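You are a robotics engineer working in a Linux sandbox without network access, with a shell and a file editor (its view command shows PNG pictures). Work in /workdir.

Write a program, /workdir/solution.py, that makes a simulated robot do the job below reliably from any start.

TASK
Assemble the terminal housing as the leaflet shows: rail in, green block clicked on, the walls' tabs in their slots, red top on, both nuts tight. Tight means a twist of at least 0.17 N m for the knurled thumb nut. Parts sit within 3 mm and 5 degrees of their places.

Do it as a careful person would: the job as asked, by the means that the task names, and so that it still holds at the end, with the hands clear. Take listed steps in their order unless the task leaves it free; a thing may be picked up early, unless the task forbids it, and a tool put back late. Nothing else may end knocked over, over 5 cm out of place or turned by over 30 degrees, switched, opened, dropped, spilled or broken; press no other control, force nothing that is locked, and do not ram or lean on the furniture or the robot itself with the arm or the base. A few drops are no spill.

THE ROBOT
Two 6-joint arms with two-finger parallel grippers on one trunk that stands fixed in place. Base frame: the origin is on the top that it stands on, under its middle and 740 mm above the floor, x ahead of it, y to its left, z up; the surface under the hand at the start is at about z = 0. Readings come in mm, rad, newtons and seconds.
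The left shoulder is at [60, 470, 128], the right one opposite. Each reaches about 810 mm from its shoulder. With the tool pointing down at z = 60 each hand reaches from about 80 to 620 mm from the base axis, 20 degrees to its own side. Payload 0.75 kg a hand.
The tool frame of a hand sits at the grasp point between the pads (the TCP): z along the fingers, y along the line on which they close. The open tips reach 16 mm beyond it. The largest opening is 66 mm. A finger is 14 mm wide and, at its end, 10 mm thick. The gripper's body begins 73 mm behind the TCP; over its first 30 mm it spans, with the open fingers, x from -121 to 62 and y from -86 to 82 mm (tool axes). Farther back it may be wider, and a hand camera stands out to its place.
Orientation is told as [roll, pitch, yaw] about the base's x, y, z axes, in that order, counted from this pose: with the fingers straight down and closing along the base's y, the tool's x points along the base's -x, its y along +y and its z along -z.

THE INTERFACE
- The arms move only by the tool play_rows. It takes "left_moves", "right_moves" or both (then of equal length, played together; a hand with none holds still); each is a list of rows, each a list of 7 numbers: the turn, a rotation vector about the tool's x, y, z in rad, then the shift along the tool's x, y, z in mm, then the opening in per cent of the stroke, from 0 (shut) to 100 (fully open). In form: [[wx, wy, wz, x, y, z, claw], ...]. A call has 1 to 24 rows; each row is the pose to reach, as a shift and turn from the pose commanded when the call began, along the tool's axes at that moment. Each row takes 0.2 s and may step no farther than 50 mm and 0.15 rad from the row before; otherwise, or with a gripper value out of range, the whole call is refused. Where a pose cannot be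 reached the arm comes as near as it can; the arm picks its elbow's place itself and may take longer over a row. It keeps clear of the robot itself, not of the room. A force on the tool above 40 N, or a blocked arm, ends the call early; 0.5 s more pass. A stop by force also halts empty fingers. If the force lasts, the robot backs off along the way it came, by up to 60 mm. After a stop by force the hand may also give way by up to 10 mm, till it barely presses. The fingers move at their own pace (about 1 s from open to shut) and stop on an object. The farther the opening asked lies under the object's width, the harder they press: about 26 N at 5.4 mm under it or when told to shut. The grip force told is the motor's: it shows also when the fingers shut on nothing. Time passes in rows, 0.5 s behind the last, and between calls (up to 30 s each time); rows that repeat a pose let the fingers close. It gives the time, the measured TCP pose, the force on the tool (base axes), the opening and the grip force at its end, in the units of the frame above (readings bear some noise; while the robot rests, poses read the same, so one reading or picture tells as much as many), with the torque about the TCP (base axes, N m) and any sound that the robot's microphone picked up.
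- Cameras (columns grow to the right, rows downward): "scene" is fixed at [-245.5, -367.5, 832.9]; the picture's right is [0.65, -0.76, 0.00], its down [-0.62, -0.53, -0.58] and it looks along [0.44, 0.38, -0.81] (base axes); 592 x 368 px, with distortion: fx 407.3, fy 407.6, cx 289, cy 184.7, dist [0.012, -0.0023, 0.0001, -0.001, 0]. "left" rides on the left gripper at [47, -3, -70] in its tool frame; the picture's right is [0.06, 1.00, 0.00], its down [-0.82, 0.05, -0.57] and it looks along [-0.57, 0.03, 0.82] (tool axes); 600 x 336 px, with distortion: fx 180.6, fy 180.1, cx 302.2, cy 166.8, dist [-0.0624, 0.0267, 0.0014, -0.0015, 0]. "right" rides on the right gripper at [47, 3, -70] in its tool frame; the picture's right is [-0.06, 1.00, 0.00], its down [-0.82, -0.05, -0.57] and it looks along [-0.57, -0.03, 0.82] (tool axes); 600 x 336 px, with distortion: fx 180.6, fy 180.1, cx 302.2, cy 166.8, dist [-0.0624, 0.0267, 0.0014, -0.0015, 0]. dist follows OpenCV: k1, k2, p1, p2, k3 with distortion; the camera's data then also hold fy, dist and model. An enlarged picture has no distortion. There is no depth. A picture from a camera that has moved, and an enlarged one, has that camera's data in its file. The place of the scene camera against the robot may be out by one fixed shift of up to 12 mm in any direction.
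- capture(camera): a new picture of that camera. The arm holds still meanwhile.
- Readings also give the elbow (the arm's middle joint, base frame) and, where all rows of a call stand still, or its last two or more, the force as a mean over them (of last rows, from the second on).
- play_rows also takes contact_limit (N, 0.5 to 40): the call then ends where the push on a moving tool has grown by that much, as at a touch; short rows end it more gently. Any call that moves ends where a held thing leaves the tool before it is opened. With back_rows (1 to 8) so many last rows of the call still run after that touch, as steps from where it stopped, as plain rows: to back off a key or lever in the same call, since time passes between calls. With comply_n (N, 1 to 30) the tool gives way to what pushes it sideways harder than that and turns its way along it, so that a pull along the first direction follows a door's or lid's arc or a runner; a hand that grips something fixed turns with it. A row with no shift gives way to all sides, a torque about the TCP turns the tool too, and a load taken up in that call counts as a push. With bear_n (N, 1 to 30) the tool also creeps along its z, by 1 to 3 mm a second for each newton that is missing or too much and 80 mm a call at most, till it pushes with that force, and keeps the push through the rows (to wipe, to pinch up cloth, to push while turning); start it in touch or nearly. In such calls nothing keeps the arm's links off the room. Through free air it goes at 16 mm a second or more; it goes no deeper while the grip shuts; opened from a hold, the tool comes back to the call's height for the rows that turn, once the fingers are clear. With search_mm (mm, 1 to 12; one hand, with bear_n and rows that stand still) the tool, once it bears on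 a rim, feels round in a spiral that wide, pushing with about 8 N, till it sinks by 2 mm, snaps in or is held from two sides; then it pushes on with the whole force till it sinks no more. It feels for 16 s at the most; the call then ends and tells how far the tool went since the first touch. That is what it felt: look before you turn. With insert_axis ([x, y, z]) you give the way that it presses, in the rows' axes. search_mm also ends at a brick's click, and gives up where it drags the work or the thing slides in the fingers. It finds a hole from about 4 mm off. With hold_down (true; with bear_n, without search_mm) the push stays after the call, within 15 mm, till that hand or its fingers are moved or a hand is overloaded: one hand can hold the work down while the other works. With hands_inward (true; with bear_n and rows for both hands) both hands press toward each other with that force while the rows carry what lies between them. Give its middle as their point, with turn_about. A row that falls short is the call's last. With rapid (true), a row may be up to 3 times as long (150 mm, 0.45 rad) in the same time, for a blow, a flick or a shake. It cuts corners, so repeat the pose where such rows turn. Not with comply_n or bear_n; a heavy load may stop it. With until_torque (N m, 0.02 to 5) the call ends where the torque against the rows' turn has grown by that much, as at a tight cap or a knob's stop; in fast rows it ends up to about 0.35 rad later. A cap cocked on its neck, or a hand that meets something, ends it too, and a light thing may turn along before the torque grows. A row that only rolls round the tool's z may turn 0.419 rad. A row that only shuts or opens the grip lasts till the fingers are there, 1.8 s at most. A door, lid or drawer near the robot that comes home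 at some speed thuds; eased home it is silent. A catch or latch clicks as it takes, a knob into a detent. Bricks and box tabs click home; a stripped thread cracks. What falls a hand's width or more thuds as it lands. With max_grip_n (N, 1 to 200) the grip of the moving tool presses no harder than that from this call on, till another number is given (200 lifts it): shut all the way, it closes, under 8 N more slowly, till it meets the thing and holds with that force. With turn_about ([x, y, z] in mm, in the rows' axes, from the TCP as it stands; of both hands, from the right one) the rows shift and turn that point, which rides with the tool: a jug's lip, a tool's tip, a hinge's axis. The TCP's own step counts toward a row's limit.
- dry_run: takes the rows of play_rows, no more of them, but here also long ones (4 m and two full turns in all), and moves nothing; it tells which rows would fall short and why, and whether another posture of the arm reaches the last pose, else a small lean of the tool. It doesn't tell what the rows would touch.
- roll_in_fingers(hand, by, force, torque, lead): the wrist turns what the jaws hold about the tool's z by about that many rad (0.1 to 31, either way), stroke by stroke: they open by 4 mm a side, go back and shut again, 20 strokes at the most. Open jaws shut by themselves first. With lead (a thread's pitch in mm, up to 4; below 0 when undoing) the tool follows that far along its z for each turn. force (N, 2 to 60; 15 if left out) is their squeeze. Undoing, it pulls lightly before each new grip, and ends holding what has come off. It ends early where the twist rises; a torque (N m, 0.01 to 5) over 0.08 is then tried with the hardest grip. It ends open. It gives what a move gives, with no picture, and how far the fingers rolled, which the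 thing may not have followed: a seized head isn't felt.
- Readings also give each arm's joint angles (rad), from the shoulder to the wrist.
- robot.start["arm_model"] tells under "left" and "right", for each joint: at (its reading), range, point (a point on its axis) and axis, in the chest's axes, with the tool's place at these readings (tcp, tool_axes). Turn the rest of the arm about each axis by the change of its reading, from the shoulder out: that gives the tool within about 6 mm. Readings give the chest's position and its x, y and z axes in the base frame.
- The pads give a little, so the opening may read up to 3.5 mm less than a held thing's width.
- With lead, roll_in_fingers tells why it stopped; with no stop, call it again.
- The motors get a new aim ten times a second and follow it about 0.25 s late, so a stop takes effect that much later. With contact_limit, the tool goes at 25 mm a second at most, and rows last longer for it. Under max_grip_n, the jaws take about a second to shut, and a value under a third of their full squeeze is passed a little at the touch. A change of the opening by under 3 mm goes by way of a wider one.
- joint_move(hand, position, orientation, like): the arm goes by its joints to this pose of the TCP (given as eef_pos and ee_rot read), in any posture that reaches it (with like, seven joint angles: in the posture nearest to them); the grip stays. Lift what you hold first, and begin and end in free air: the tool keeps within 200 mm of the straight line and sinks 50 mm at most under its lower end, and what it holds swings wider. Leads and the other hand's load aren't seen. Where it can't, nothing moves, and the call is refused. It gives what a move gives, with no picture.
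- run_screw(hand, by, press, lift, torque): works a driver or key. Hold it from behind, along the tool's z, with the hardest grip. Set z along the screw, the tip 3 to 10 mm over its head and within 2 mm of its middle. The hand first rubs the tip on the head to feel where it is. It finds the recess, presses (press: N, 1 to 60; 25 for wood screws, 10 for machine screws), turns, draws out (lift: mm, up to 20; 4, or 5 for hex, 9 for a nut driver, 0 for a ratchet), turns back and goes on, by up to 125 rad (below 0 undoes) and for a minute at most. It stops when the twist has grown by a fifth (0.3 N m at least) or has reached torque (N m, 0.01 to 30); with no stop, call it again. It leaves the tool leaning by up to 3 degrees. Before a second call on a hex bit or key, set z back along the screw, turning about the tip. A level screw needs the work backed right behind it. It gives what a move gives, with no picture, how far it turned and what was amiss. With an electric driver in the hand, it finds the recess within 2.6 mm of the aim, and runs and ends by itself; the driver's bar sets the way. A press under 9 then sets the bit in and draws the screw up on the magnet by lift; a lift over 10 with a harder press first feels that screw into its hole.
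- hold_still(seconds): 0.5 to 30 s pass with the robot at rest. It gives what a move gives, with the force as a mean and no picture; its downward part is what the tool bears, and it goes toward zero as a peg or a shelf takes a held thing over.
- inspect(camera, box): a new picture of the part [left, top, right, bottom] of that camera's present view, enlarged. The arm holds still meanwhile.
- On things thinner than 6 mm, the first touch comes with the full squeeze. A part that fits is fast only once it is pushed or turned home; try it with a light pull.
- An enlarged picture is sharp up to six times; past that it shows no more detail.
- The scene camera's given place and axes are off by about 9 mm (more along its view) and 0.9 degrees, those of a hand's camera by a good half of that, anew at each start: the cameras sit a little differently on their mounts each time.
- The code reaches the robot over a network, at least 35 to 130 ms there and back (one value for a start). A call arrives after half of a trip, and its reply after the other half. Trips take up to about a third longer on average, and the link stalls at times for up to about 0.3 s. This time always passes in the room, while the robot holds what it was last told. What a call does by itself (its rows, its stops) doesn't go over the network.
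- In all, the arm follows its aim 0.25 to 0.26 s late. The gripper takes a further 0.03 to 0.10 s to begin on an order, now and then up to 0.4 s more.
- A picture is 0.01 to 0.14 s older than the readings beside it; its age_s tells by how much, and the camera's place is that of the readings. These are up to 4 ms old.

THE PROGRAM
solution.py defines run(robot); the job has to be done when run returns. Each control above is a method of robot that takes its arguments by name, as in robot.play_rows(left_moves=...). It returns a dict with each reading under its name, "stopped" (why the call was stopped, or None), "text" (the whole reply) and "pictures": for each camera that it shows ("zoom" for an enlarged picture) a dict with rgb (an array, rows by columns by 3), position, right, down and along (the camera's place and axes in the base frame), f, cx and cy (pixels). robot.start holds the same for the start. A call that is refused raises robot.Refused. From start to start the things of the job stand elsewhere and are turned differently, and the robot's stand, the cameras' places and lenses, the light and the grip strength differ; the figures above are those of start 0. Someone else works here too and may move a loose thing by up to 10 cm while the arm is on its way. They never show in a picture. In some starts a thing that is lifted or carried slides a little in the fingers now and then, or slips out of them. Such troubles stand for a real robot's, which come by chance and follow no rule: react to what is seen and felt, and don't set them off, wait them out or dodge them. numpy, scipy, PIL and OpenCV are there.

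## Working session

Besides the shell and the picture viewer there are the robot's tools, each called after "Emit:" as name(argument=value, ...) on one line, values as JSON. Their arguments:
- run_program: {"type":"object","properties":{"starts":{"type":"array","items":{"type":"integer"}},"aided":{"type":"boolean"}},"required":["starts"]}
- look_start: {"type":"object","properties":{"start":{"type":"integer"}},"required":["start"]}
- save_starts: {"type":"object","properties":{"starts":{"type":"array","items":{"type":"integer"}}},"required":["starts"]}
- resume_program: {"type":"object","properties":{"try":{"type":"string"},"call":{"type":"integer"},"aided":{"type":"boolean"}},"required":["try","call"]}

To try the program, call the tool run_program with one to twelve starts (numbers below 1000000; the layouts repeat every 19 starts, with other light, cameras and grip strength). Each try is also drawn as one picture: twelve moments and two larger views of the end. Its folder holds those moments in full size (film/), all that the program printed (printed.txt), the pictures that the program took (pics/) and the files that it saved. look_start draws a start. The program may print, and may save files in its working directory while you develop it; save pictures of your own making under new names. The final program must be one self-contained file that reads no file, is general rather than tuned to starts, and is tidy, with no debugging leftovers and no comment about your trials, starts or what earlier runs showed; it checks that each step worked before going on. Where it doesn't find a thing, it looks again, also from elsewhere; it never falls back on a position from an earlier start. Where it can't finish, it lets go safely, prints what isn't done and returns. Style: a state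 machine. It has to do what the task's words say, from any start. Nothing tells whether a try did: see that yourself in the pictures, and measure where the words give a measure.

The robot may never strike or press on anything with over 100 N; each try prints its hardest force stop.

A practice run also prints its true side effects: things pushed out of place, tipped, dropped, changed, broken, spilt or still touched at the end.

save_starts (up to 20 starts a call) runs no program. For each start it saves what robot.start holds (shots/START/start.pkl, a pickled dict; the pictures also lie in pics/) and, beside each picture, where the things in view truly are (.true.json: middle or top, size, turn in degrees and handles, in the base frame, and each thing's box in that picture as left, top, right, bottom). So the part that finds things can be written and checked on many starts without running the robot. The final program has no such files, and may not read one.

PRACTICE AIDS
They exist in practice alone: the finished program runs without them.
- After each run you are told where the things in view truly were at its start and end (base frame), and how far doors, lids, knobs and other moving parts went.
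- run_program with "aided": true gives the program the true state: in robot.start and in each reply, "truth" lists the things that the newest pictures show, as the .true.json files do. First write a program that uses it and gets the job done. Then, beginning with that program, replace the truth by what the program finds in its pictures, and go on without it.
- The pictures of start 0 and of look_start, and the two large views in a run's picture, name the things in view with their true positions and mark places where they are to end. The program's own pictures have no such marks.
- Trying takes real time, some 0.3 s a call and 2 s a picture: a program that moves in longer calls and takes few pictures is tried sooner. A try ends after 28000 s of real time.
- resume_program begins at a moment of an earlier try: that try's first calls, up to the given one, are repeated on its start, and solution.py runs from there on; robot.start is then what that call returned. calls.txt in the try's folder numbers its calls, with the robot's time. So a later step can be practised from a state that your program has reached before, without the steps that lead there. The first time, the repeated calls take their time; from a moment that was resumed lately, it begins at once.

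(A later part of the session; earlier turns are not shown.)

```bash
cd /workdir && cat src/i_job.py
```

```text
# --------------------------------------------------------------------------- the job

ORDER = ("rail", "block", "wall", "top", "nut")
# Where to aim beside the seat on one try after the other, along and across the base.
DITHER = ((0, 0), (0, 0), (0, 0.8), (0, -0.8), (1.1, 0), (-1.1, 0))
NUT_OPENING = 33.0    # the fingers pass the top's handle at this opening
TIGHT = 0.17          # N m
PATIENCE = 14         # setbacks in a row after which the job is given up


class Setback(Exception):
    """A step did not work out."""


class State(enum.Enum):
    (SURVEY, CHOOSE, SEARCH, FETCH, STAGE, BRING, ALIGN, INSERT, THREAD, SCREW, TIGHTEN, RELEASE, VERIFY, RECOVER,
     FINISH, DONE, HAND_OVER) = range(17)


class Job:
    """Each state is the method of its name, which gives the next state or raises a setback."""

    def __init__(self, robot):
        self.link = Link(robot)
        self.scene = Scene([Arm(self.link, "left"), Arm(self.link, "right")])
        self.mover = Mover(self.scene)
        self.finder = Survey(self.scene, self.mover)
        self.planner = Planner(self.scene, self.mover)
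        self.state, self.plan, self.calibrated = State.SURVEY, None, False
        self.setbacks = 0         # since the last part was done
        self.tries = 0            # to seat the part with its present hold
        self.strokes, self.tight = 0, False       # of the present nut

    def step(self):
        try:
            self.state = getattr(self, self.state.name.lower())()
        except Exception as trouble:
            print(f"{self.state.name}: {trouble}")
            note("!!", self.state.name, trouble)
            self.setbacks += 1
            if self.state is State.FINISH:
                self.state = State.DONE
            else:
                self.state = State.RECOVER if self.setbacks < PATIENCE + 3 else State.FINISH

    # ---- finding and choosing

    def survey(self):
        scene, finder = self.scene, self.finder
        shots = []
        for arm in scene.arms:
            own = finder.sweep(arm, 0.52 + 0.1 * math.sin(2 * self.setbacks), 60 * math.sin(self.setbacks))
            if own:
                arm.gains = colour_gains(own)
            shots += own
        if not (shots and finder.meet_base(shots)):
            raise Setback("the base is not to be seen")
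        finder.locate(scene.leaflet, shots)
        if not all([finder.calibrate(arm) for arm in scene.arms[::-1]]):
            raise Setback("the hands saw too little of the base")
        scene.pin()
        for part in scene.parts[1:]:
            finder.locate(part, shots)
        self.calibrated = True
        return State.CHOOSE

    def choose(self):
        parts = self.scene.parts
        held = next((part for part in parts if part.arm), None)
        due = next(filter(None, ([part for part in parts if part.kind == kind and not part.done] for kind in ORDER)), None)
        if self.setbacks >= PATIENCE or not due:
            return State.FINISH
        if not self.calibrated:
            return State.SURVEY
        if any(part.missing for part in parts):
            return State.SEARCH
        if held:
            hopeful = self.tries < len(DITHER)
            if hopeful and held.fallen and self.planner.takings(held, held.hold):
                return State.HAND_OVER
            ending = hopeful and held in due and not held.fallen and self.planner.ending(held.arm, held, held.hold)
            self.plan = ending or self.planner.put_down(held)
            return State.BRING if ending else State.STAGE if self.plan else State.FINISH
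        if self.plan and self.plan.part in due and self.plan.part.seat is not None:
            self.watch()
            return State.VERIFY
        self.plan = self.planner.plan([part for part in due if part.loose], 1.5 * self.setbacks)
        if self.plan is None:
            for part in due:
                part.missing = True
            self.setbacks += 4
            raise Setback(f"no {due[0].kind} within reach")
        return State.FETCH

    def search(self):
        part = next(part for part in self.scene.parts if part.missing)
        if not self.finder.search(part):
            if part is self.scene.base:
                self.setbacks += 4
            else:
                part.put()
                part.missing = False
            raise Setback(f"a {part.kind} is not to be seen")
        return State.CHOOSE

    # ---- taking and carrying

    def fetch(self):
        scene, arm, part, grasp = self.scene, self.plan.arm, self.plan.part, GRASPS[self.plan.part.lie]

        def tool(height=0.0):
            return raised(scene.place(part) @ inv(self.plan.hold), height)

        def look(margin):
            if not scene.check(arm, part, margin):
                part.missing = True
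                raise Setback(f"the {part.kind} is not where it was")

        self.travel(arm, tool(CARRY), tool())
        part.loosen(4.0, 0.04)
        look(25.0)
        arm.glide(tool(part.shape.corners[-1, 2] - grasp.tip[2] + 14), 20.0)
        look(15.0)
        arm.grip(grasp.opening)
        arm.glide(tool(), 8.0)
        look(15.0)
        arm.settle(tool(), 0.7 if part.kind == "nut" else 1.0, lever=40.0, depth=0.6, tries=6)
        arm.grip(0.0)
        note("grip", arm.width, arm.reading("grasp_force"), to_twist(inv(tool()) @ arm.tool())[:3])
        if not self.grips(arm, part.lie):
            part.missing = True
            raise Setback(f"the fingers did not close on the {part.kind}")
        hold = self.plan.hold @ pose((inv(arm.tool() @ self.plan.hold) @ scene.place(part))[:3, 3])
        hold[1, 3] = self.plan.hold[1, 3]
        part.put(arm=arm, hold=hold)
        arm.rise(CARRY - scene.corners(part)[:, 2].min())
        self.tries = 0
        if part.fallen:
            if leaning(part.lie, hold):
                part.hold, part.lie = hold @ FALLEN[part.lie], part.kind
            return State.CHOOSE
        return State.STAGE if self.plan.seat is None else State.BRING

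    @staticmethod
    def grips(arm, lie):
        width = GRASPS[lie].width
        return max(width - 5, 0.3) < arm.width < width + 4

    def travel(self, arm, tool, then, floor=88.0):
        """Takes the hand to a pose, with room to go on to another."""
        goal, onward = arm.joints_for(tool, -0.04), arm.joints_for(then, -0.04)
        if goal is None or onward is None or not self.mover.bring(arm, goal, then=[onward], floor=floor):
            self.tries = len(DITHER)
            raise Setback(f"the {arm.name} hand finds no way")

    def stage(self):
        scene, arm, part, place = self.scene, self.plan.arm, self.plan.part, self.plan.stage

        def tool(height):
            return raised(place, height) @ inv(part.hold)

        self.travel(arm, tool(CARRY), tool(0.0))
        scene.check_hold(arm)
        arm.glide(tool(8.0), 14.0)
        arm.glide(tool(0.0), 3.0, learn=False)
        arm.press(arm.tool(), 3.0)
        note("staged", scene.place(part)[2, 3])
        scene.check_hold(arm)
        if scene.place(part)[2, 3] > (14 if part.kind == "wall" else 6):
            for other in scene.parts[2:]:
                other.missing = other.loose
            raise Setback("something is in the way on the table")
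        arm.relax()
        spot = Spot(scene.place(part), 4.0, 0.04)
        arm.grip(GRASPS[part.lie].opening)
        part.put(spot=spot)
        self.clear(arm)
        return State.CHOOSE

    def hand_over(self):
        """Rights a fallen part: the other hand takes it over from its upper side."""
        scene, part = self.scene, self.plan.part
        giver, taker, upright = part.arm, scene.other(part.arm), FALLEN[part.lie]
        scene.check_hold(giver)
        meeting = self.planner.meeting(part)
        if meeting is None:
            self.tries = len(DITHER)
            raise Setback(f"the hands find no way to turn the {part.kind} over")
        offer, hold = meeting

        def tool(back=0.0):
            return scene.place(part) @ upright @ inv(hold) @ pose(-back * Z)

        self.tries += 2
        self.mover.rest(taker)
        self.travel(giver, offer, offer)
        goal = taker.joints_for(tool(STAND_OFF))
        if goal is None or not self.mover.go(taker, goal, floor=100.0):
            raise Setback(f"the {taker.name} hand finds no way")
        taker.grip(GRASPS[part.kind].opening)
        try:
            for back in (35.0, 0.0):
                scene.check(taker, part, 25.0)
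                taker.glide(tool(back), 8.0)
            taker.settle(tool(), 0.8, lever=30.0, depth=0.6, tries=6)
            taker.grip(0.0)
            note("take", taker.width, taker.reading("grasp_force"))
            if not self.grips(taker, part.kind):
                taker.grip(GRASPS[part.kind].opening)
                raise Setback(f"the other hand did not close on the {part.kind}")
        except Setback:
            taker.withdraw(STAND_OFF)
            raise
        opening, part.lie = GRASPS[part.lie].opening, part.kind
        part.put(arm=taker, hold=hold)
        giver.grip(opening)
        giver.withdraw(STAND_OFF)
        giver.grip(STROKE)
        self.mover.rest(giver)
        self.tries = 0
        return State.CHOOSE

    def clear(self, arm):
        """Lifts an empty hand above everything and opens it."""
        arm.rise(CARRY + TIP + 15 - arm.tool()[2, 3])
        arm.grip(STROKE)

    # ---- seating

    def above_seat(self, height, beside=(0, 0)):
        """The tool's pose at which the held part is this far above its seat."""
        return raised(self.scene.base.spot.place @ flat(*beside, 0) @ self.plan.seat, height) @ inv(self.plan.part.hold)

    def height(self):
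        return self.scene.place(self.plan.part)[2, 3] - self.plan.seat[2, 3]

    def measure(self):
        """Sets the hold anew from both hands' pictures. Gives the twist from the seat to the part."""
        scene, arm, part = self.scene, self.plan.arm, self.plan.part
        found = scene.relate(part, [scene.other(arm), arm])
        if found is None:
            self.tries += 2
            raise Setback(f"the {'base' if scene.base.missing else part.kind} does not show")
        part.set_hold(inv(arm.tool()) @ scene.base.spot.place @ found)
        if askew(part.lie, part.hold, 4.5):
            raise Setback("the nut is askew in the fingers")
        if self.planner.strain(arm, part, scene.base.spot.place @ self.plan.seat, part.hold, -5.0, spare=-0.03) == math.inf:
            raise Setback(f"the {part.kind} cannot be seated as it is held")
        return to_twist(inv(self.plan.seat) @ found)

    def watch(self):
        """Takes the free hand to where it sees the seat."""
        watcher = self.scene.other(self.plan.arm)
        views = self.planner.watch_poses(self.plan)
        if not any(self.mover.go(watcher, q, floor=90.0) for q in views[self.setbacks % 3:][:6]):
            raise Setback("the free hand finds no view of the base")

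    def bring(self):
        scene, arm, part, seat = self.scene, self.plan.arm, self.plan.part, self.plan.seat
        scene.check_hold(arm)
        if askew(part.lie, part.hold):
            raise Setback("the nut is askew in the fingers")
        self.travel(arm, self.above_seat(CARRY - seat[2, 3]), self.above_seat(0.0))
        self.watch()
        self.measure()
        if part.kind == "wall":
            outward = 10 * unit(seat[:2, 3])
            arm.glide(self.above_seat(75.0, outward))
            arm.glide(self.above_seat(SEATS["wall"][1] + 18, outward))
            self.measure()
        return State.ALIGN

    def align(self):
        arm, part = self.plan.arm, self.plan.part
        if self.tries >= len(DITHER):
            raise Setback(f"the {part.kind} does not go into its seat")
        entry, beside = SEATS[part.kind][1], DITHER[self.tries]
        self.tries += 1
        arm.glide(self.above_seat(entry + 4, beside), 8.0)
        self.measure()
        arm.settle(self.above_seat(entry + 2.5, beside), 0.55, lever=25.0 if part.kind == "nut" else 50.0, depth=0.2)
        note("aligned", to_twist(inv(self.above_seat(entry + 2.5, beside)) @ arm.tool())[:3])
        return State.INSERT

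    def back_out(self):
        """Lifts the held part off what it met, for another try."""
        self.scene.base.loosen(1.0, 0.008)
        self.plan.arm.rise(SEATS[self.plan.part.kind][1] + 6 - self.height(), 5.0)
        self.measure()
        return State.ALIGN

    def insert(self):
        arm, kind = self.plan.arm, self.plan.part.kind
        entry, beside = SEATS[kind][1], DITHER[self.tries - 1]
        self.link.sounds.clear()
        arm.glide(self.above_seat(entry - (3 if kind == "nut" else 6), beside), 2.5, learn=False)
        note("in", self.height(), to_twist(inv(self.above_seat(0)) @ arm.tool())[:2])
        if kind == "nut":
            return State.THREAD
        if self.height() > entry - 3:
            arm.press(self.above_seat(self.height(), beside), 5.0)
            note("nudge", self.height(), to_twist(inv(self.above_seat(0)) @ arm.tool())[:2])
        if self.height() > entry - 2.5 and kind != "block":
            return self.back_out()
        if self.height() > 10:
            arm.glide(self.above_seat(0.0), 6.0, learn=False)
        clicked = False
        for force in (4, 9, 15, 22)[:4 if kind == "block" else 2]:
            arm.press(self.above_seat(self.height()), force)
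            clicked = any("snap" in sound or "click" in sound for sound in self.link.sounds)
            note("press", force, self.height(), to_twist(inv(self.above_seat(0)) @ arm.tool())[:2], self.link.sounds)
            if clicked and force > 4:
                break
        self.scene.base.loosen(1.0, 0.008)
        if kind == "block":
            return State.RELEASE if clicked else self.back_out()
        return State.RELEASE if self.sits(self.measure()) else self.back_out()

    @staticmethod
    def sits(error):
        """Whether a twist from the seat leaves a part seated."""
        note("sits", error * [1, 1, 1, 57, 57, 57])
        return np.linalg.norm(error[:2]) < 2.8 and abs(error[2]) < 1.8 and np.linalg.norm(error[3:]) < 2 * DEG

    def release(self):
        arm, part = self.plan.arm, self.plan.part
        arm.relax()
        arm.grip({"wall": 10.0, "nut": NUT_OPENING}.get(part.kind, GRASPS[part.lie].opening))
        part.put(seat=self.plan.seat)
        self.clear(arm)
        return State.VERIFY

    def verify(self):
        scene, part = self.scene, self.plan.part
        scene.base.loosen(1.0, 0.008)
        found = scene.relate(part, [scene.other(self.plan.arm), self.plan.arm])
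        if scene.base.missing:
            raise Setback("the base does not show")
        if found is None:
            part.put(astray=scene.place(part))
            part.missing = True
            raise Setback(f"the {part.kind} is not in its seat")
        error = to_twist(inv(self.plan.seat) @ found)
        if part.kind == "nut" and not (self.tight and error[2] < 2.8):
            return State.SCREW
        if not self.sits(error) and part.kind not in ("block", "nut"):
            part.put(astray=scene.base.spot.place @ found)
            raise Setback(f"the {part.kind} does not sit right")
        note("verified", part.kind, error * [1, 1, 1, 57, 57, 57])
        part.seat, part.done, self.setbacks = self.plan.seat @ flat(*error[LEVEL]), True, 0
        return State.CHOOSE

    # ---- the nuts

    def on_stud(self):
        """Whether the held nut is seen to be right over its stud and to have sunk onto it."""
        scene, arm = self.scene, self.plan.arm
        scene.base.loosen(0.7, 0.005)
        found = scene.relate(self.plan.part, [scene.other(arm), arm])
        if found is None:
            return False
        error = (found - self.plan.seat)[:3, 3]
        note("thread", error)
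        return np.linalg.norm(error[:2]) + error[2] < SEATS["nut"][1] + 0.3 + 0.1 * self.tries

    def thread(self):
        """Gives the nut a first turn, and keeps hold of it till it is seen to stay on its stud."""
        arm, part = self.plan.arm, self.plan.part
        arm.press(self.above_seat(self.height()), 4.0)
        if not self.on_stud():
            return self.back_out()
        self.turn_nut(ROLL - arm.aim[5], until_torque=0.2)
        if not self.on_stud():
            self.turn_nut(-ROLL - 0.2 - arm.aim[5])
            return self.back_out()
        part.put(seat=raised(self.plan.seat, SEATS["nut"][1] - 2))
        self.strokes, self.tight = 0, False
        return State.SCREW

    def take_nut(self):
        """Takes a new hold of the nut on its stud, with the wrist turned back. Gives how high the nut stands."""
        scene, arm, part = self.scene, self.plan.arm, self.plan.part

        def tool(height=0.0):
            return self.planner.over_stud(arm, self.plan.seat, height)

        if arm.claw == 0:
            arm.relax()
            arm.grip(NUT_OPENING)
            arm.roll(-ROLL - arm.aim[5])
            arm.idle_twists.append(abs(arm.twist))
        else:
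            self.plan = self.planner.nearest_hand(self.plan)
            arm = self.plan.arm
            self.travel(arm, tool(35.0), tool())
            self.watch()
            arm.grip(NUT_OPENING)
        scene.base.loosen(0.7, 0.005)
        found = scene.relate(part, [scene.other(arm), arm])
        if found is None:
            raise Setback("the nut does not show on its stud")
        height = found[2, 3] - self.plan.seat[2, 3]
        part.seat = raised(self.plan.seat, height)
        if np.linalg.norm((tool() - arm.tool())[:3, 3]) > 4:
            arm.glide(tool(), 6.0)
        arm.settle(tool(), 0.9, lever=25.0, depth=0.3, tries=5)
        arm.grip(0.0)
        if not self.grips(arm, part.lie):
            raise Setback("the fingers did not close on the nut")
        arm.press(arm.tool(), 3.0)
        return height

    def turn_nut(self, angle, pace=0.4, **options):
        """Tells whether the turn ended early."""
        stopped = self.plan.arm.roll(angle, pace, **options)
        if not self.grips(self.plan.arm, "nut"):
            raise Setback("the nut slipped from the fingers")
        return stopped

    def screw(self):
        """One quick stroke of the wrist, unless the nut is nearly down."""
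        self.strokes, self.tight = self.strokes + 1, False
        if self.strokes > 18:
            self.setbacks = PATIENCE
            raise Setback("the nut does not get tight")
        height = self.take_nut()
        note("stroke", height, self.plan.arm.width)
        return State.TIGHTEN if height < 2.0 or self.turn_nut(2 * ROLL, until_torque=0.13) else State.SCREW

    def tighten(self):
        """Turns on in steps, short ones while the nut resists, till the twist, less the wrist's own
        friction, is well over the demand."""
        arm = self.plan.arm
        friction = np.median(arm.idle_twists or [0.12]) + 0.02
        twists, short_steps = [], 2
        while len(twists) < 14 and arm.aim[5] < ROLL + 0.28 * (short_steps > 0):
            stopped = self.turn_nut(0.025) if short_steps else self.turn_nut(0.3, 0.1, until_torque=0.11)
            twist = arm.twist - friction
            note("  turn", short_steps, arm.q[5], twist, arm.width, stopped or "")
            twists = twists + [twist] if short_steps else []
            short_steps = 3 if stopped or twist > 0.09 else max(short_steps - 1, 0)
            if twists and (twist > 1.8 * TIGHT or sum(value > 1.3 * TIGHT for value in twists) > 2):
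                note("tighten", friction, twists, arm.width)
                print(f"A nut is turned with {max(twists):.2f} N m.")
                self.tight = True
                return State.RELEASE
        return State.SCREW

    # ---- setbacks and the end

    def recover(self):
        """Finds out what the hands still hold, and lifts them clear."""
        for arm in self.scene.arms:
            part = arm.held
            if part and not self.grips(arm, part.lie):
                print(f"The {part.kind} slipped from the {arm.name} hand.")
                part.put(spot=Spot(self.scene.place(part), 30.0, 0.5))
                part.missing = True
            arm.relax()
            if arm.held:
                arm.rise(CARRY - self.scene.corners(part)[:, 2].min(), 10.0)
            elif arm.claw < 100:
                if arm.claw == 0 and arm.width > 0.6:
                    arm.grip(arm.width + 10)
                self.clear(arm)
            else:
                arm.rise(CARRY + TIP + 15 - arm.tool()[2, 3])
        return State.CHOOSE

    def finish(self):
        for arm in self.scene.arms:
            try:
                if arm.held:
                    self.plan = self.planner.put_down(arm.held)
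                    if self.plan:
                        self.stage()
                self.mover.rest(arm)
            except (Setback, Blocked, self.link.robot.Refused) as trouble:
                print(f"The {arm.name} hand did not get clear: {trouble}")
        undone = [part.kind for part in self.scene.parts[2:] if not part.done]
        print("Not done: " + ", ".join(undone) if undone else "The housing is assembled and both nuts are tight.")
        return State.DONE


def run(robot):
    job = Job(robot)
    while job.state is not State.DONE:
        job.step()
```

```bash
cd /workdir && cat src/h_plan.py src/d_arm.py
```

```text
# --------------------------------------------------------------------------- what to hold where

# tip: where the fingertips go on the part; yaws: how the tool may be turned on it;
# width: what the fingers close on; opening: how wide they come and go.
Grasp = collections.namedtuple("Grasp", "tip yaws width opening")
GRASPS = {"rail": Grasp((0, 0, 3.5), (0, 180), 35.0, 50.0),
          "block": Grasp((0, 0, 13), (0, 180, 90, 270), 42.0, 58.0),
          "wall": Grasp((0, -21, 44), (0, 180), 2.0, 18.0),
          "top": Grasp((0, 0, 14.5), (0, 180), 15.5, 32.0),
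          "nut": Grasp((0, 0, 4.5), range(0, 360, 30), 23.5, 38.0),
          "rail over": Grasp((32, 0, 7.5), (0, 180), 27.0, 44.0),
          "block over": Grasp((0, 0, 14), (0, 180, 90, 270), 42.0, 58.0),
          "block on side": Grasp((0, 4, 25), (90, 270), 40.0, 56.0),
          "block on end": Grasp((-4, 0, 22), (0, 180), 43.5, 58.0),
          "wall over": Grasp((0, -21, 38), (0, 180), 2.0, 18.0),
          "wall on back": Grasp((74, -4, 22), (90, 270), 2.0, 18.0),
          "wall on ends": Grasp((62, 4, 32), (0, 180), 55.0, 66.0),
          "nut over": Grasp((0, 0, 3), range(0, 360, 30), 23.5, 38.0),
          "nut on rim": Grasp((0, 0, 3), (0, 180), 23.5, 38.0),
          "nut aslant": Grasp((-1.5, 0, 3), (0, 180), 23.5, 38.0)}
# Where a part ends on the base, and how far above that it first meets what guides it.
SEATS = {"rail": (flat(0, 0, 0, DECK), 64.0), "block": (flat(0, 0, 0, 26.5), 9.0),
         "wall": (flat(0, -23, 0, 8.0), 8.0), "top": (flat(0, 0, 0, 62.5), 9.5),
         "nut": (flat(STUD_X, 0, 0, 72.5), 7.5)}
CARRY = 98.0          # a part's underside this high clears everything but the leaflet
STAND_OFF = 70.0      # from this far a hand comes to a part in the other hand
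ROLL = 2.6            # the wrist turns a nut from minus this to plus this

# `seat` is None where the part is only brought to `stage`, for a better hold.
Plan = collections.namedtuple("Plan", "cost arm part hold seat stage")


def askew(lie, hold, offset=2.5):
    """Whether this is a hold of a nut that is no good for turning it."""
    return lie == "nut" and (np.linalg.norm(hold[:2, 2]) > DEG or abs(hold[0, 3]) > offset)


def leaning(lie, hold):
    """Whether a fallen part in this hold can be stood upright by leaning the tool."""
    return (hold @ FALLEN[lie])[2, 2] < -math.cos(40 * DEG)


class Planner:
    """Chooses the hand and the hold that bring a part to its seat, by way of the table if need be."""

    def __init__(self, scene, mover):
        self.scene, self.mover = scene, mover
        self.random = np.random.default_rng(2)

    @staticmethod
    def holds(lie):
        """The part's poses in the tool's frame, each with how far the tool leans."""
        grasp = GRASPS[lie]
        for lean, yaw in itertools.product((0, 14, -14, 28, -28), grasp.yaws):
            tip = np.add(grasp.tip, 7 * abs(math.sin(lean * DEG)) * Z)
            yield inv(pose(tip, rot(Z * yaw * DEG) @ TOOL_DOWN @ rot(Y * lean * DEG)) @ pose(-TIP * Z)), abs(lean)

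    def seats(self, kind):
        """The free seats for a part of this kind, in every way that it may be turned."""
        taken = [part.seat[:2, 3] for part in self.scene.parts if part.kind == kind and part.seat is not None]
        seats = [seat for seat in (SEATS[kind][0], HALF_TURN @ SEATS[kind][0])
                 if all(np.linalg.norm(seat[:2, 3] - other) > 20 for other in taken)]
        return [seat @ flat(0, 0, yaw * DEG) for seat in seats for yaw in (range(0, 360, 45) if kind == "nut" else [0])]

    def strain(self, arm, part, place, hold, least_room=1.5, roll=0.0, spare=0.06):
        """How awkward it is to come down on a part at this place; infinite where it can't be done."""
        tool = place @ inv(hold)
        qs = [arm.joints_for(raised(tool, s * (CARRY - place[2, 3])), spare) for s in (0, 0.3, 1)]
        if any(q is None for q in qs) or np.abs(qs[0] - qs[2]).max() > 1.0:
            return math.inf
        room = self.mover.room(arm, qs, GRASPS[part.lie].opening, ignore=[part], other_q=False).min()
        if room < least_room:
            return math.inf
        return 3 * max(0.0, 1.0 - qs[0][2]) + 0.1 * max(0.0, 12 - room) + 0.1 * abs(qs[0][5] - roll)

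    def ending(self, arm, part, hold):
        """The best seat for a part that is held like this, or None. A nut comes with the wrist turned back."""
        if askew(part.lie, hold):
            return None
        base, roll = self.scene.base.spot.place, -ROLL if part.kind == "nut" else 0.0
        spare = 0.0 if part.arm else 0.06
        cost, seat = min(((self.strain(arm, part, base @ seat, hold, -3.0, roll, spare), seat)
                          for seat in self.seats(part.kind)), key=lambda option: option[0])
        return Plan(cost, arm, part, hold, seat, None) if cost < math.inf else None

    def endings(self, part, chance):
        """For each arm and hold, the best seat and what it costs, with up to `chance` added by lot."""
        found = []
        for arm, (hold, lean) in itertools.product(self.scene.arms, self.holds(part.lie)):
            plan = self.ending(arm, part, hold) if lean <= 14 else None
            if plan:
                found.append(plan._replace(cost=plan.cost + 0.15 * lean + chance * self.random.random()))
        return found

    def direct(self, part, place, endings):
        plans = [plan._replace(cost=plan.cost + self.strain(plan.arm, part, place, plan.hold)) for plan in endings]
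        return min((plan for plan in plans if plan.cost < math.inf), key=lambda plan: plan.cost, default=None)

    def stages(self, part):
        """Free places on the table between the arms, those with most room first."""
        others = [other for other in self.scene.parts if other is not part and other.loose]
        solids = np.concatenate([moved_planes(self.scene.place(other), box_planes(*other.shape.corners[[0, -1]])[None])
                                 for other in others])
        outline = part.shape.point[::8] * (1, 1, 0) + 2 * Z
        found = []
        for x, y, yaw in itertools.product(range(110, 441, 30), range(-210, 211, 30),
                                           [0] if part.lie in ROUND else range(0, 360, 45)):
            place = flat(x, y, yaw * DEG)
            points = apply(place, outline)
            room = min(distance_to(points, solids).min(), np.linalg.norm(points, axis=1).min() - 60)
            if room > 18:
                found.append((min(room, 45) - 0.1 * abs(y) - 0.1 * abs(x - 220), place))
        return [place for _, place in sorted(found, key=lambda option: -option[0])]

    def starts(self, part, chance):
        """All plans that take the part up, the best first. With more chance, they may leave less room."""
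        place, room = self.scene.place(part), max(1.5 - chance, -2.5)
        plans = [Plan(self.strain(arm, part, place, hold, room) + 0.05 * lean + chance * self.random.random(),
                      arm, part, hold, None, None)
                 for arm, (hold, lean) in itertools.product(self.scene.arms, self.holds(part.lie))]
        return sorted((plan for plan in plans if plan.cost < math.inf), key=lambda plan: plan.cost)

    def righting(self, part, chance):
        """A plan that takes up a fallen part so that it can be stood up or handed over; else one
        that can at least bring it into the open."""
        plans = self.starts(part, chance)
        good = (plan for plan in plans if leaning(part.lie, plan.hold) or self.takings(part, plan.hold))
        return next(itertools.chain(good, plans), None)

    def relay(self, part, endings, chance):
        """A plan that brings the part to where a direct plan can take it."""
        starts, plans = self.starts(part, chance)[:8], []
        for stage in self.stages(part)[:300] if starts and endings else ():
            first = min((plan._replace(cost=plan.cost + self.strain(plan.arm, part, stage, plan.hold), stage=stage)
                         for plan in starts), key=lambda plan: plan.cost)
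            second = self.direct(part, stage, endings) if first.cost < math.inf else None
            if second:
                plans.append(first._replace(cost=first.cost + second.cost + 4))
            if len(plans) == 10:
                break
        return min(plans, key=lambda plan: plan.cost, default=None)

    def put_down(self, part):
        """A plan that stands a held part on the table, or None."""
        plans = (Plan(self.strain(part.arm, part, stage, part.hold), part.arm, part, part.hold, None, stage)
                 for stage in self.stages(part))
        return next((plan for plan in plans if plan.cost < math.inf), None)

    def plan(self, parts, chance):
        """The best plan for any one of these parts, or None. With some chance, a lesser one may win."""
        fallen = next(filter(None, (self.righting(part, chance) for part in parts if part.fallen)), None)
        if fallen:
            return fallen
        parts = [part for part in parts if not part.fallen]
        endings = {part: self.endings(part, chance) for part in parts}
        plans = [self.direct(part, self.scene.place(part), endings[part]) for part in parts]
        if not any(plan and plan.cost < 5 + chance for plan in plans):
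            plans += [self.relay(part, endings[part], chance) for part in parts]
        return min(filter(None, plans), key=lambda plan: plan.cost, default=None)

    def takings(self, part, hold):
        """For a fallen part that is held like this, the best upright holds in which the other hand can take it
        over, each with its cost and the taker's pose against the giver's."""
        giver, taker = (np.concatenate([hand_spheres(width) - (0, 0, back, 0) for back in (0, 20)
                                        for width in (GRASPS[lie].width, GRASPS[lie].opening)])
                        for lie in (part.lie, part.kind))
        found = []
        for taken, lean in self.holds(part.kind):
            across = hold @ FALLEN[part.lie] @ inv(taken)
            gap = sphere_gap(np.c_[apply(across, taker[:, :3]), taker[:, 3]][None], giver)[0]
            if gap > 2.5:
                found.append((0.1 * lean - 0.3 * min(gap, 8), taken, across))
        return sorted(found, key=lambda option: option[0])[:4]

    def meeting(self, part):
        """The pose in which to offer a fallen part to the other hand, and that hand's hold; or None."""
        hands, takings, found = (part.arm, self.scene.other(part.arm)), self.takings(part, part.hold), []
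        for turn, (cost, taken, across) in itertools.product(Rotation.random(1500, self.random).as_matrix(), takings):
            tool = pose(self.random.uniform((200, -80, 220), (400, 80, 300)), turn)
            qs = [arm.joints_for(T @ pose(-back * Z), 0.12) for arm, T in zip(hands, (tool, tool @ across))
                  for back in (0, STAND_OFF)]
            if all(q is not None for q in qs):
                strain = np.abs(np.subtract(qs, (0, 0, 1.7, 0, 1.2, 0))).max(axis=0) @ (0, 0, 0.5, 1, 1, 0.2)
                found.append((cost + strain, tool, taken, (qs[:2], qs[2:])))
        for _, tool, taken, ways in sorted(found, key=lambda option: option[0]):
            if all(self.mover.room(arm, qs, STROKE, other_q=False).min() > 50 for arm, qs in zip(hands, ways)):
                return tool, taken
        return None

    def over_stud(self, arm, seat, height=0.0):
        """The tool's pose for a hold of the nut at this seat, with the wrist turned back."""
        tips = apply(self.scene.base.spot.place @ seat, (6.0 + height) * Z)
        return arm.tool(np.r_[(arm.solve(pose(tips + TIP * Z, TOOL_DOWN)) - arm.offsets)[:5], -ROLL])

    def nearest_hand(self, plan):
        """The plan with the arm that stretches least to its seat."""
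        seat = self.scene.base.spot.place @ plan.seat
        return plan._replace(arm=min(self.scene.arms, key=lambda arm: np.linalg.norm(arm.shoulder - seat[:3, 3])))

    def watch_poses(self, plan):
        """Readings from which the other hand sees both the base and the part above its seat, best first."""
        scene, holder, watcher = self.scene, plan.arm, self.scene.other(plan.arm)
        base = scene.base.spot.place
        place = raised(base @ plan.seat, SEATS[plan.part.kind][1] + 3)
        tool = place @ inv(plan.hold)
        works = [holder.solve(raised(tool, height)) - holder.offsets for height in (-10, CARRY - place[2, 3])]
        if plan.part.kind == "nut":
            works += [np.r_[works[0][:5], roll] for roll in np.linspace(-ROLL, ROLL, 8)]
        solids = [moved_planes(scene.place(part), part.shape.solids) for part in scene.parts
                  if not (part.lost or part is plan.part)]
        solids += [moved_planes(place, plan.part.shape.solids), moved_planes(tool, finger_solids(GRASPS[plan.part.kind].width))]
        solids, target = np.concatenate(solids), (base[:3, 3] + place[:3, 3]) / 2 + 25 * Z
        found = []
        for distance, bearing, elevation in itertools.product((330, 390, 470), range(0, 360, 20), (30, 42)):
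            q = self.mover.aimed(watcher, target, distance, bearing * DEG, elevation * DEG)
            if q is None or min(self.mover.room(watcher, q, STROKE, other_q=work)[0] for work in works) < 30:
                continue
            eye, merit = (watcher.tool(q) @ watcher.mount)[:3, 3], elevation ** 0.5 / distance
            for shape, at, power in ((plan.part.shape, place, 1.0), (scene.base.shape, base, 0.4)):
                _, _, probe, facing = shape.facing(apply(inv(at), eye))
                merit *= shape.weight[facing][~hidden(apply(at, probe[facing]), eye, solids)].sum() ** power
            found.append((merit / (1 + 0.03 * np.abs(q - watcher.q).sum()), q))
        return [q for _, q in sorted(found, key=lambda option: -option[0])]
# --------------------------------------------------------------------------- the arms
# Joints run from the waist to the wrist's roll and count the same way in both arms.

JOINT_AXES = (2, 1, 1, 2, 1, 2)
LINKS = np.array([[0, 0, 0], [0, 0, 0], [59.55, 0, 300], [0, 0, 300], [0, 0, 0], [0, 0, 199.7]])
JOINT_RANGE = np.array([[-2.6, -1.6, 0.45, -2.9, 0.3, -2.95], [2.6, 1.17, 2.9, 2.9, 2.13, 2.95]])
COMPLIANCE = np.array([3.0, 2.4, 3.8, 8.0, 6.0, 15.0]) * 1e-3     # rad per N m
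FRICTION = np.array([4.3, 10.0, 8.0, 2.5, 2.7, 4.7]) * 1e-3       # how far a joint trails its aim
MOST_TRIM = 0.018     # rad
STROKE = 66.0         # the gripper's widest opening
TIP = 16.0            # how far the fingertips reach beyond the TCP


class Blocked(Exception):
    """A move ended early."""


class Link:
    """Calls the robot and keeps its newest readings."""

    def __init__(self, robot):
        self.robot, self.readings, self.sounds = robot, robot.start, []

    def move(self, control, **arguments):
        self.readings = getattr(self.robot, control)(**arguments)
        self.sounds += [line for line in self.readings["text"].splitlines() if line.startswith("heard")]
        return self.readings

    def picture(self, camera, box):
        return self.robot.inspect(camera=camera, box=[int(round(b)) for b in box])["pictures"]["zoom"]


class Arm:
    """An arm with its hand camera. `q` is what the motors read; the links truly stand at q + offsets."""

    def __init__(self, link, name):
        self.link, self.name = link, name
        start = link.robot.start
        self.shoulder = np.add(start["arm_model"][name]["point"][1], start["chest position"])
        self.lens = {key: start["pictures"][name][key] for key in ("f", "cx", "cy", "dist")}
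        self.lens["size"] = np.array(start["pictures"][name]["rgb"].shape[1::-1])
        self.given_mount = inv(self.read_pose()) @ camera_pose(start["pictures"][name])
        self.mount, self.offsets, self.gains = self.given_mount, np.zeros(6), np.ones(3)
        self.aim = self.q                 # the joints last commanded
        self.engaged = False              # after a stop, the aim is only roughly known
        self.trim = np.zeros((2, 6))      # learnt extra lead of each joint, going down and going up
        self.idle_twists = []             # the wrist's friction, as felt in turns with nothing held
        self.claw = 100.0
        self.held = None

    def reading(self, key):
        return self.link.readings[f"{self.name}_{key}"]

    def read_pose(self):
        return pose(self.reading("eef_pos"), Rotation.from_euler("xyz", self.reading("ee_rot")).as_matrix() @ TOOL_DOWN)

    @property
    def q(self):
        return self.solve(self.read_pose())

    @property
    def width(self):
        return self.reading("gripper_width")

    @property
    def twist(self):
        """The torque with which the wrist turns clockwise, seen along the tool, its own friction included."""
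        return -float(self.read_pose()[:3, 2] @ self.reading("wrist_torque"))

    def frames(self, q):
        """The six joints' frames; the last is the tool's."""
        q = np.asarray(q, float)
        T, frames = pose(self.shoulder), []
        for k, (axis, reach) in enumerate(zip(JOINT_AXES, LINKS)):
            i, j = (axis + 1) % 3, (axis + 2) % 3
            step = np.tile(pose(reach), q.shape[:-1] + (1, 1))
            step[..., i, i] = step[..., j, j] = np.cos(q[..., k])
            step[..., j, i], step[..., i, j] = np.sin(q[..., k]), -np.sin(q[..., k])
            T = T @ step
            frames.append(T)
        return np.stack(frames, axis=-3)

    def solve(self, T):
        """The joints for a tool pose, elbow up; the arm is stretched where the pose is too far."""
        wrist = T[:3, 3] - LINKS[5, 2] * T[:3, 2] - self.shoulder
        upper, fore, kink = np.linalg.norm(LINKS[2]), LINKS[3, 2], math.atan2(LINKS[2, 0], LINKS[2, 2])
        waist = math.atan2(wrist[1], wrist[0])
        bend = math.acos(np.clip((wrist @ wrist - upper ** 2 - fore ** 2) / (2 * upper * fore), -1, 1))
        shoulder = (math.atan2(math.hypot(*wrist[:2]), wrist[2]) - kink
                    - math.atan2(fore * math.sin(bend), upper + fore * math.cos(bend)))
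        M = (rot(Z * waist) @ rot(Y * (shoulder + bend + kink))).T @ T[:3, :3]
        return np.array([waist, shoulder, bend + kink, math.atan2(M[1, 2], M[0, 2]),
                         math.acos(np.clip(M[2, 2], -1, 1)), math.atan2(M[2, 1], -M[2, 0])])

    def tool(self, q=None):
        """The tool's true pose."""
        return self.frames((self.q if q is None else q) + self.offsets)[..., 5, :, :]

    def joints_for(self, T, spare=0.0):
        """The readings at which the tool truly has this pose, or None out of reach."""
        true = self.solve(T)
        q = true - self.offsets
        fits = true[2] > JOINT_RANGE[0, 2] and (q > JOINT_RANGE[0] + spare).all() and (q < JOINT_RANGE[1] - spare).all()
        return q if fits else None

    def jacobian(self, q):
        """The tool's twist, in its own axes, for each joint's turn."""
        frames = inv(self.frames(q)[5]) @ self.frames(q)
        axes = frames[np.arange(6), :3, JOINT_AXES]
        return np.r_[np.cross(frames[:, :3, 3], axes).T, axes.T]

    def camera_slopes(self, q):
        """The camera's twist for a change of the joint offsets and of the mount."""
        return np.c_[adjoint(inv(self.mount)) @ self.jacobian(q + self.offsets), np.eye(6)]

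    def sag(self, q):
        """How far the arm's weight turns each joint from its aim."""
        frames = self.frames(q)
        origins, axes = frames[:, :3, 3], frames[np.arange(6), :3, JOINT_AXES]
        torque = np.zeros(6)
        for borne_by, place, mass in ((2, origins[1:3].mean(0), 0.8), (3, origins[2:4].mean(0), 0.75),
                                      (6, apply(frames[5], (-10, 0, -110)), 0.9)):
            torque[:borne_by] += (axes * np.cross(place - origins, -9.81e-3 * mass * Z)).sum(1)[:borne_by]
        return COMPLIANCE * torque

    def aim_for(self, q, way):
        """The aim that brings each joint to q going this way (1 or -1), or leaves it at rest there (0)."""
        trim = self.trim.mean(axis=0) + way * (self.trim[1] - self.trim[0]) / 2
        return q - self.sag(q) + way * FRICTION + trim

    def learn(self, goal, way):
        """Adapts the leads to where the joints came to rest."""
        miss = np.clip(goal - self.q, -0.01, 0.01) * (np.abs(way) > 0.99)
        self.trim = np.clip(self.trim + miss * np.where([way < 0, way > 0], 0.35, 0.15), -MOST_TRIM, MOST_TRIM)

    def engage(self):
        """Makes the commanded pose known again. The tool must be in free air."""
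        if self.engaged:
            return
        self.trim -= self.trim.mean(axis=0)
        aim = self.aim_for(self.q, np.zeros(6))
        T = self.frames(aim)[5]
        self.link.move("joint_move", hand=self.name, position=T[:3, 3].tolist(),
                       orientation=Rotation.from_matrix(T[:3, :3] @ TOOL_DOWN).as_euler("xyz").tolist())
        self.aim, self.engaged = aim, True

    def play(self, aims, **options):
        """Commands these joint aims one after the other, in as many rows and calls as they need."""
        steps = [self.aim]
        for aim in aims:
            change = to_twist(inv(self.frames(steps[-1])[5]) @ self.frames(aim)[5])
            count = 1 + int(max(np.linalg.norm(change[:3]) / 46, np.linalg.norm(change[3:]) / 0.135))
            steps += list(np.linspace(steps[-1], aim, count + 1)[1:])
        poses = self.frames(steps)[:, 5]
        first = 0
        while first < len(steps) - 1:
            left = len(steps) - 1 - first
            count = left if left <= 20 else min(20, left - 6)
            twists = [to_twist(inv(poses[first]) @ T) for T in poses[first + 1:first + count + 1]]
            rows = [[*map(float, t[3:]), *map(float, t[:3]), self.claw] for t in twists]
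            reply = self.link.move("play_rows", **{self.name + "_moves": rows}, **options)
            first += count
            self.aim = steps[first]
            if reply["stopped"]:
                self.aim, self.engaged = self.q, False
                raise Blocked(reply["stopped"])
        return reply

    def follow(self, path, learn=True):
        """Runs through these joint readings, one for each row, and rests at the last."""
        path = np.array([self.q, *path])
        way, aims = np.zeros(6), []
        for k in range(1, len(path)):
            ahead = path[min(k + 1, len(path) - 1)] - path[max(k - 3, 0)]
            way = np.where(np.abs(ahead) > 4e-4, np.sign(ahead), 0)
            aims.append(self.aim_for(path[k], way))
        self.play(aims + [aims[-1]] * 2 + [self.aim_for(path[-1], np.zeros(6))])
        if learn:
            self.learn(path[-1], way)

    def line(self, T, pace):
        """The joint readings along a straight way to this true pose, `pace` mm apart, or None."""
        here = self.tool()
        change = inv(here) @ T
        shift, turn = change[:3, 3], rotvec(change[:3, :3])
        count = 1 + int(max(np.linalg.norm(shift) / pace, np.linalg.norm(turn) / 0.1))
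        path = [self.joints_for(here @ pose(shift * s, rot(turn * s)), -0.04) for s in np.arange(1, count + 1) / count]
        return None if any(q is None for q in path) or np.abs(np.diff([self.q] + path, axis=0)).max() > 0.5 else path

    def glide(self, T, pace=12.0, learn=True):
        path = self.line(T, pace)
        if path is None:
            raise Blocked("out of reach")
        self.follow(path, learn)

    def rise(self, height, pace=14.0):
        """Goes straight up by this much, or as far as the arm reaches."""
        for share in (1.0, 0.7, 0.4):
            path = self.line(raised(self.tool(), share * height), pace) if height > 0 else None
            if path:
                return self.follow(path, learn=False)

    def withdraw(self, distance):
        self.glide(self.tool() @ pose(-distance * Z), 10.0, learn=False)

    def relax(self):
        """Stops pushing."""
        self.follow([self.q], learn=False)

    def settle(self, T, tolerance, lever=50.0, depth=0.4, tries=10):
        """Pulls each joint a little harder, step by step, till the tool's pose is right: `lever` mm from
        the TCP it may be off by `tolerance` sideways, and along the tool by tolerance / depth."""
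        goal = self.solve(T) - self.offsets
        slopes = self.jacobian(goal) * np.array([1, 1, depth, lever, lever, lever])[:, None]
        q, way, moved = self.q, np.zeros(6), np.zeros(6)
        for _ in range(tries):
            miss = np.linalg.norm(slopes @ (goal - q))
            note("   settle", miss, (goal - q) * 1000)
            if miss < tolerance:
                break
            if miss > 12:
                raise Blocked(f"the {self.name} hand does not get to its place")
            step = np.clip(goal - q, -0.015, 0.015)
            wanted = np.sign(step) * (np.abs(step) * np.linalg.norm(slopes, axis=0) > 0.35 * tolerance)
            onward = self.aim + 0.8 * step + 0.15 * wanted * FRICTION * (moved * wanted < 5e-4)
            aim = np.where(wanted == way, onward, self.aim_for(q + step, 0.6 * wanted))
            self.play([np.where(wanted == 0, self.aim, aim)] * 2)
            way, moved, q = np.where(wanted == 0, way, wanted), self.q - q, self.q
            lead = np.clip(self.aim - self.aim_for(q, way), -0.01, 0.01) * (moved * wanted > 8e-4)
            self.trim = np.clip(self.trim + lead * np.where([way < 0, way > 0], 0.5, 0.1), -MOST_TRIM, MOST_TRIM)
        note("   settled", np.linalg.norm(slopes @ (goal - q)), _)

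    def press(self, T, force, rows=3):
        """Aims at a true pose and, beyond it, pushes down with about this force."""
        goal = self.solve(T) - self.offsets
        torque = self.jacobian(goal)[:3].T @ T[:3, :3].T @ (-force * Z) / 1000
        aim = self.aim_for(goal, np.clip(torque / 0.15, -1, 1)) + COMPLIANCE * torque
        return self.play([*np.linspace(self.aim, aim, rows + 1)[1:], aim, aim])

    def roll(self, angle, pace=0.4, **options):
        """Turns the wrist alone."""
        count = 1 + int(abs(angle) / pace)
        rows = [[0.0, 0.0, float(angle * k / count), 0.0, 0.0, 0.0, self.claw] for k in range(1, count + 1)]
        reply = self.link.move("play_rows", **{self.name + "_moves": rows}, **options)
        self.aim = self.aim + angle * np.eye(6)[5]
        if reply["stopped"]:
            self.aim, self.engaged = self.q, False
        return reply["stopped"]

    def grip(self, width):
        """Opens the fingers to this width; 0 shuts them with their full force."""
        self.claw = float(np.clip(100 * width / STROKE, 0, 100))
        self.play([self.aim] * 2)
```

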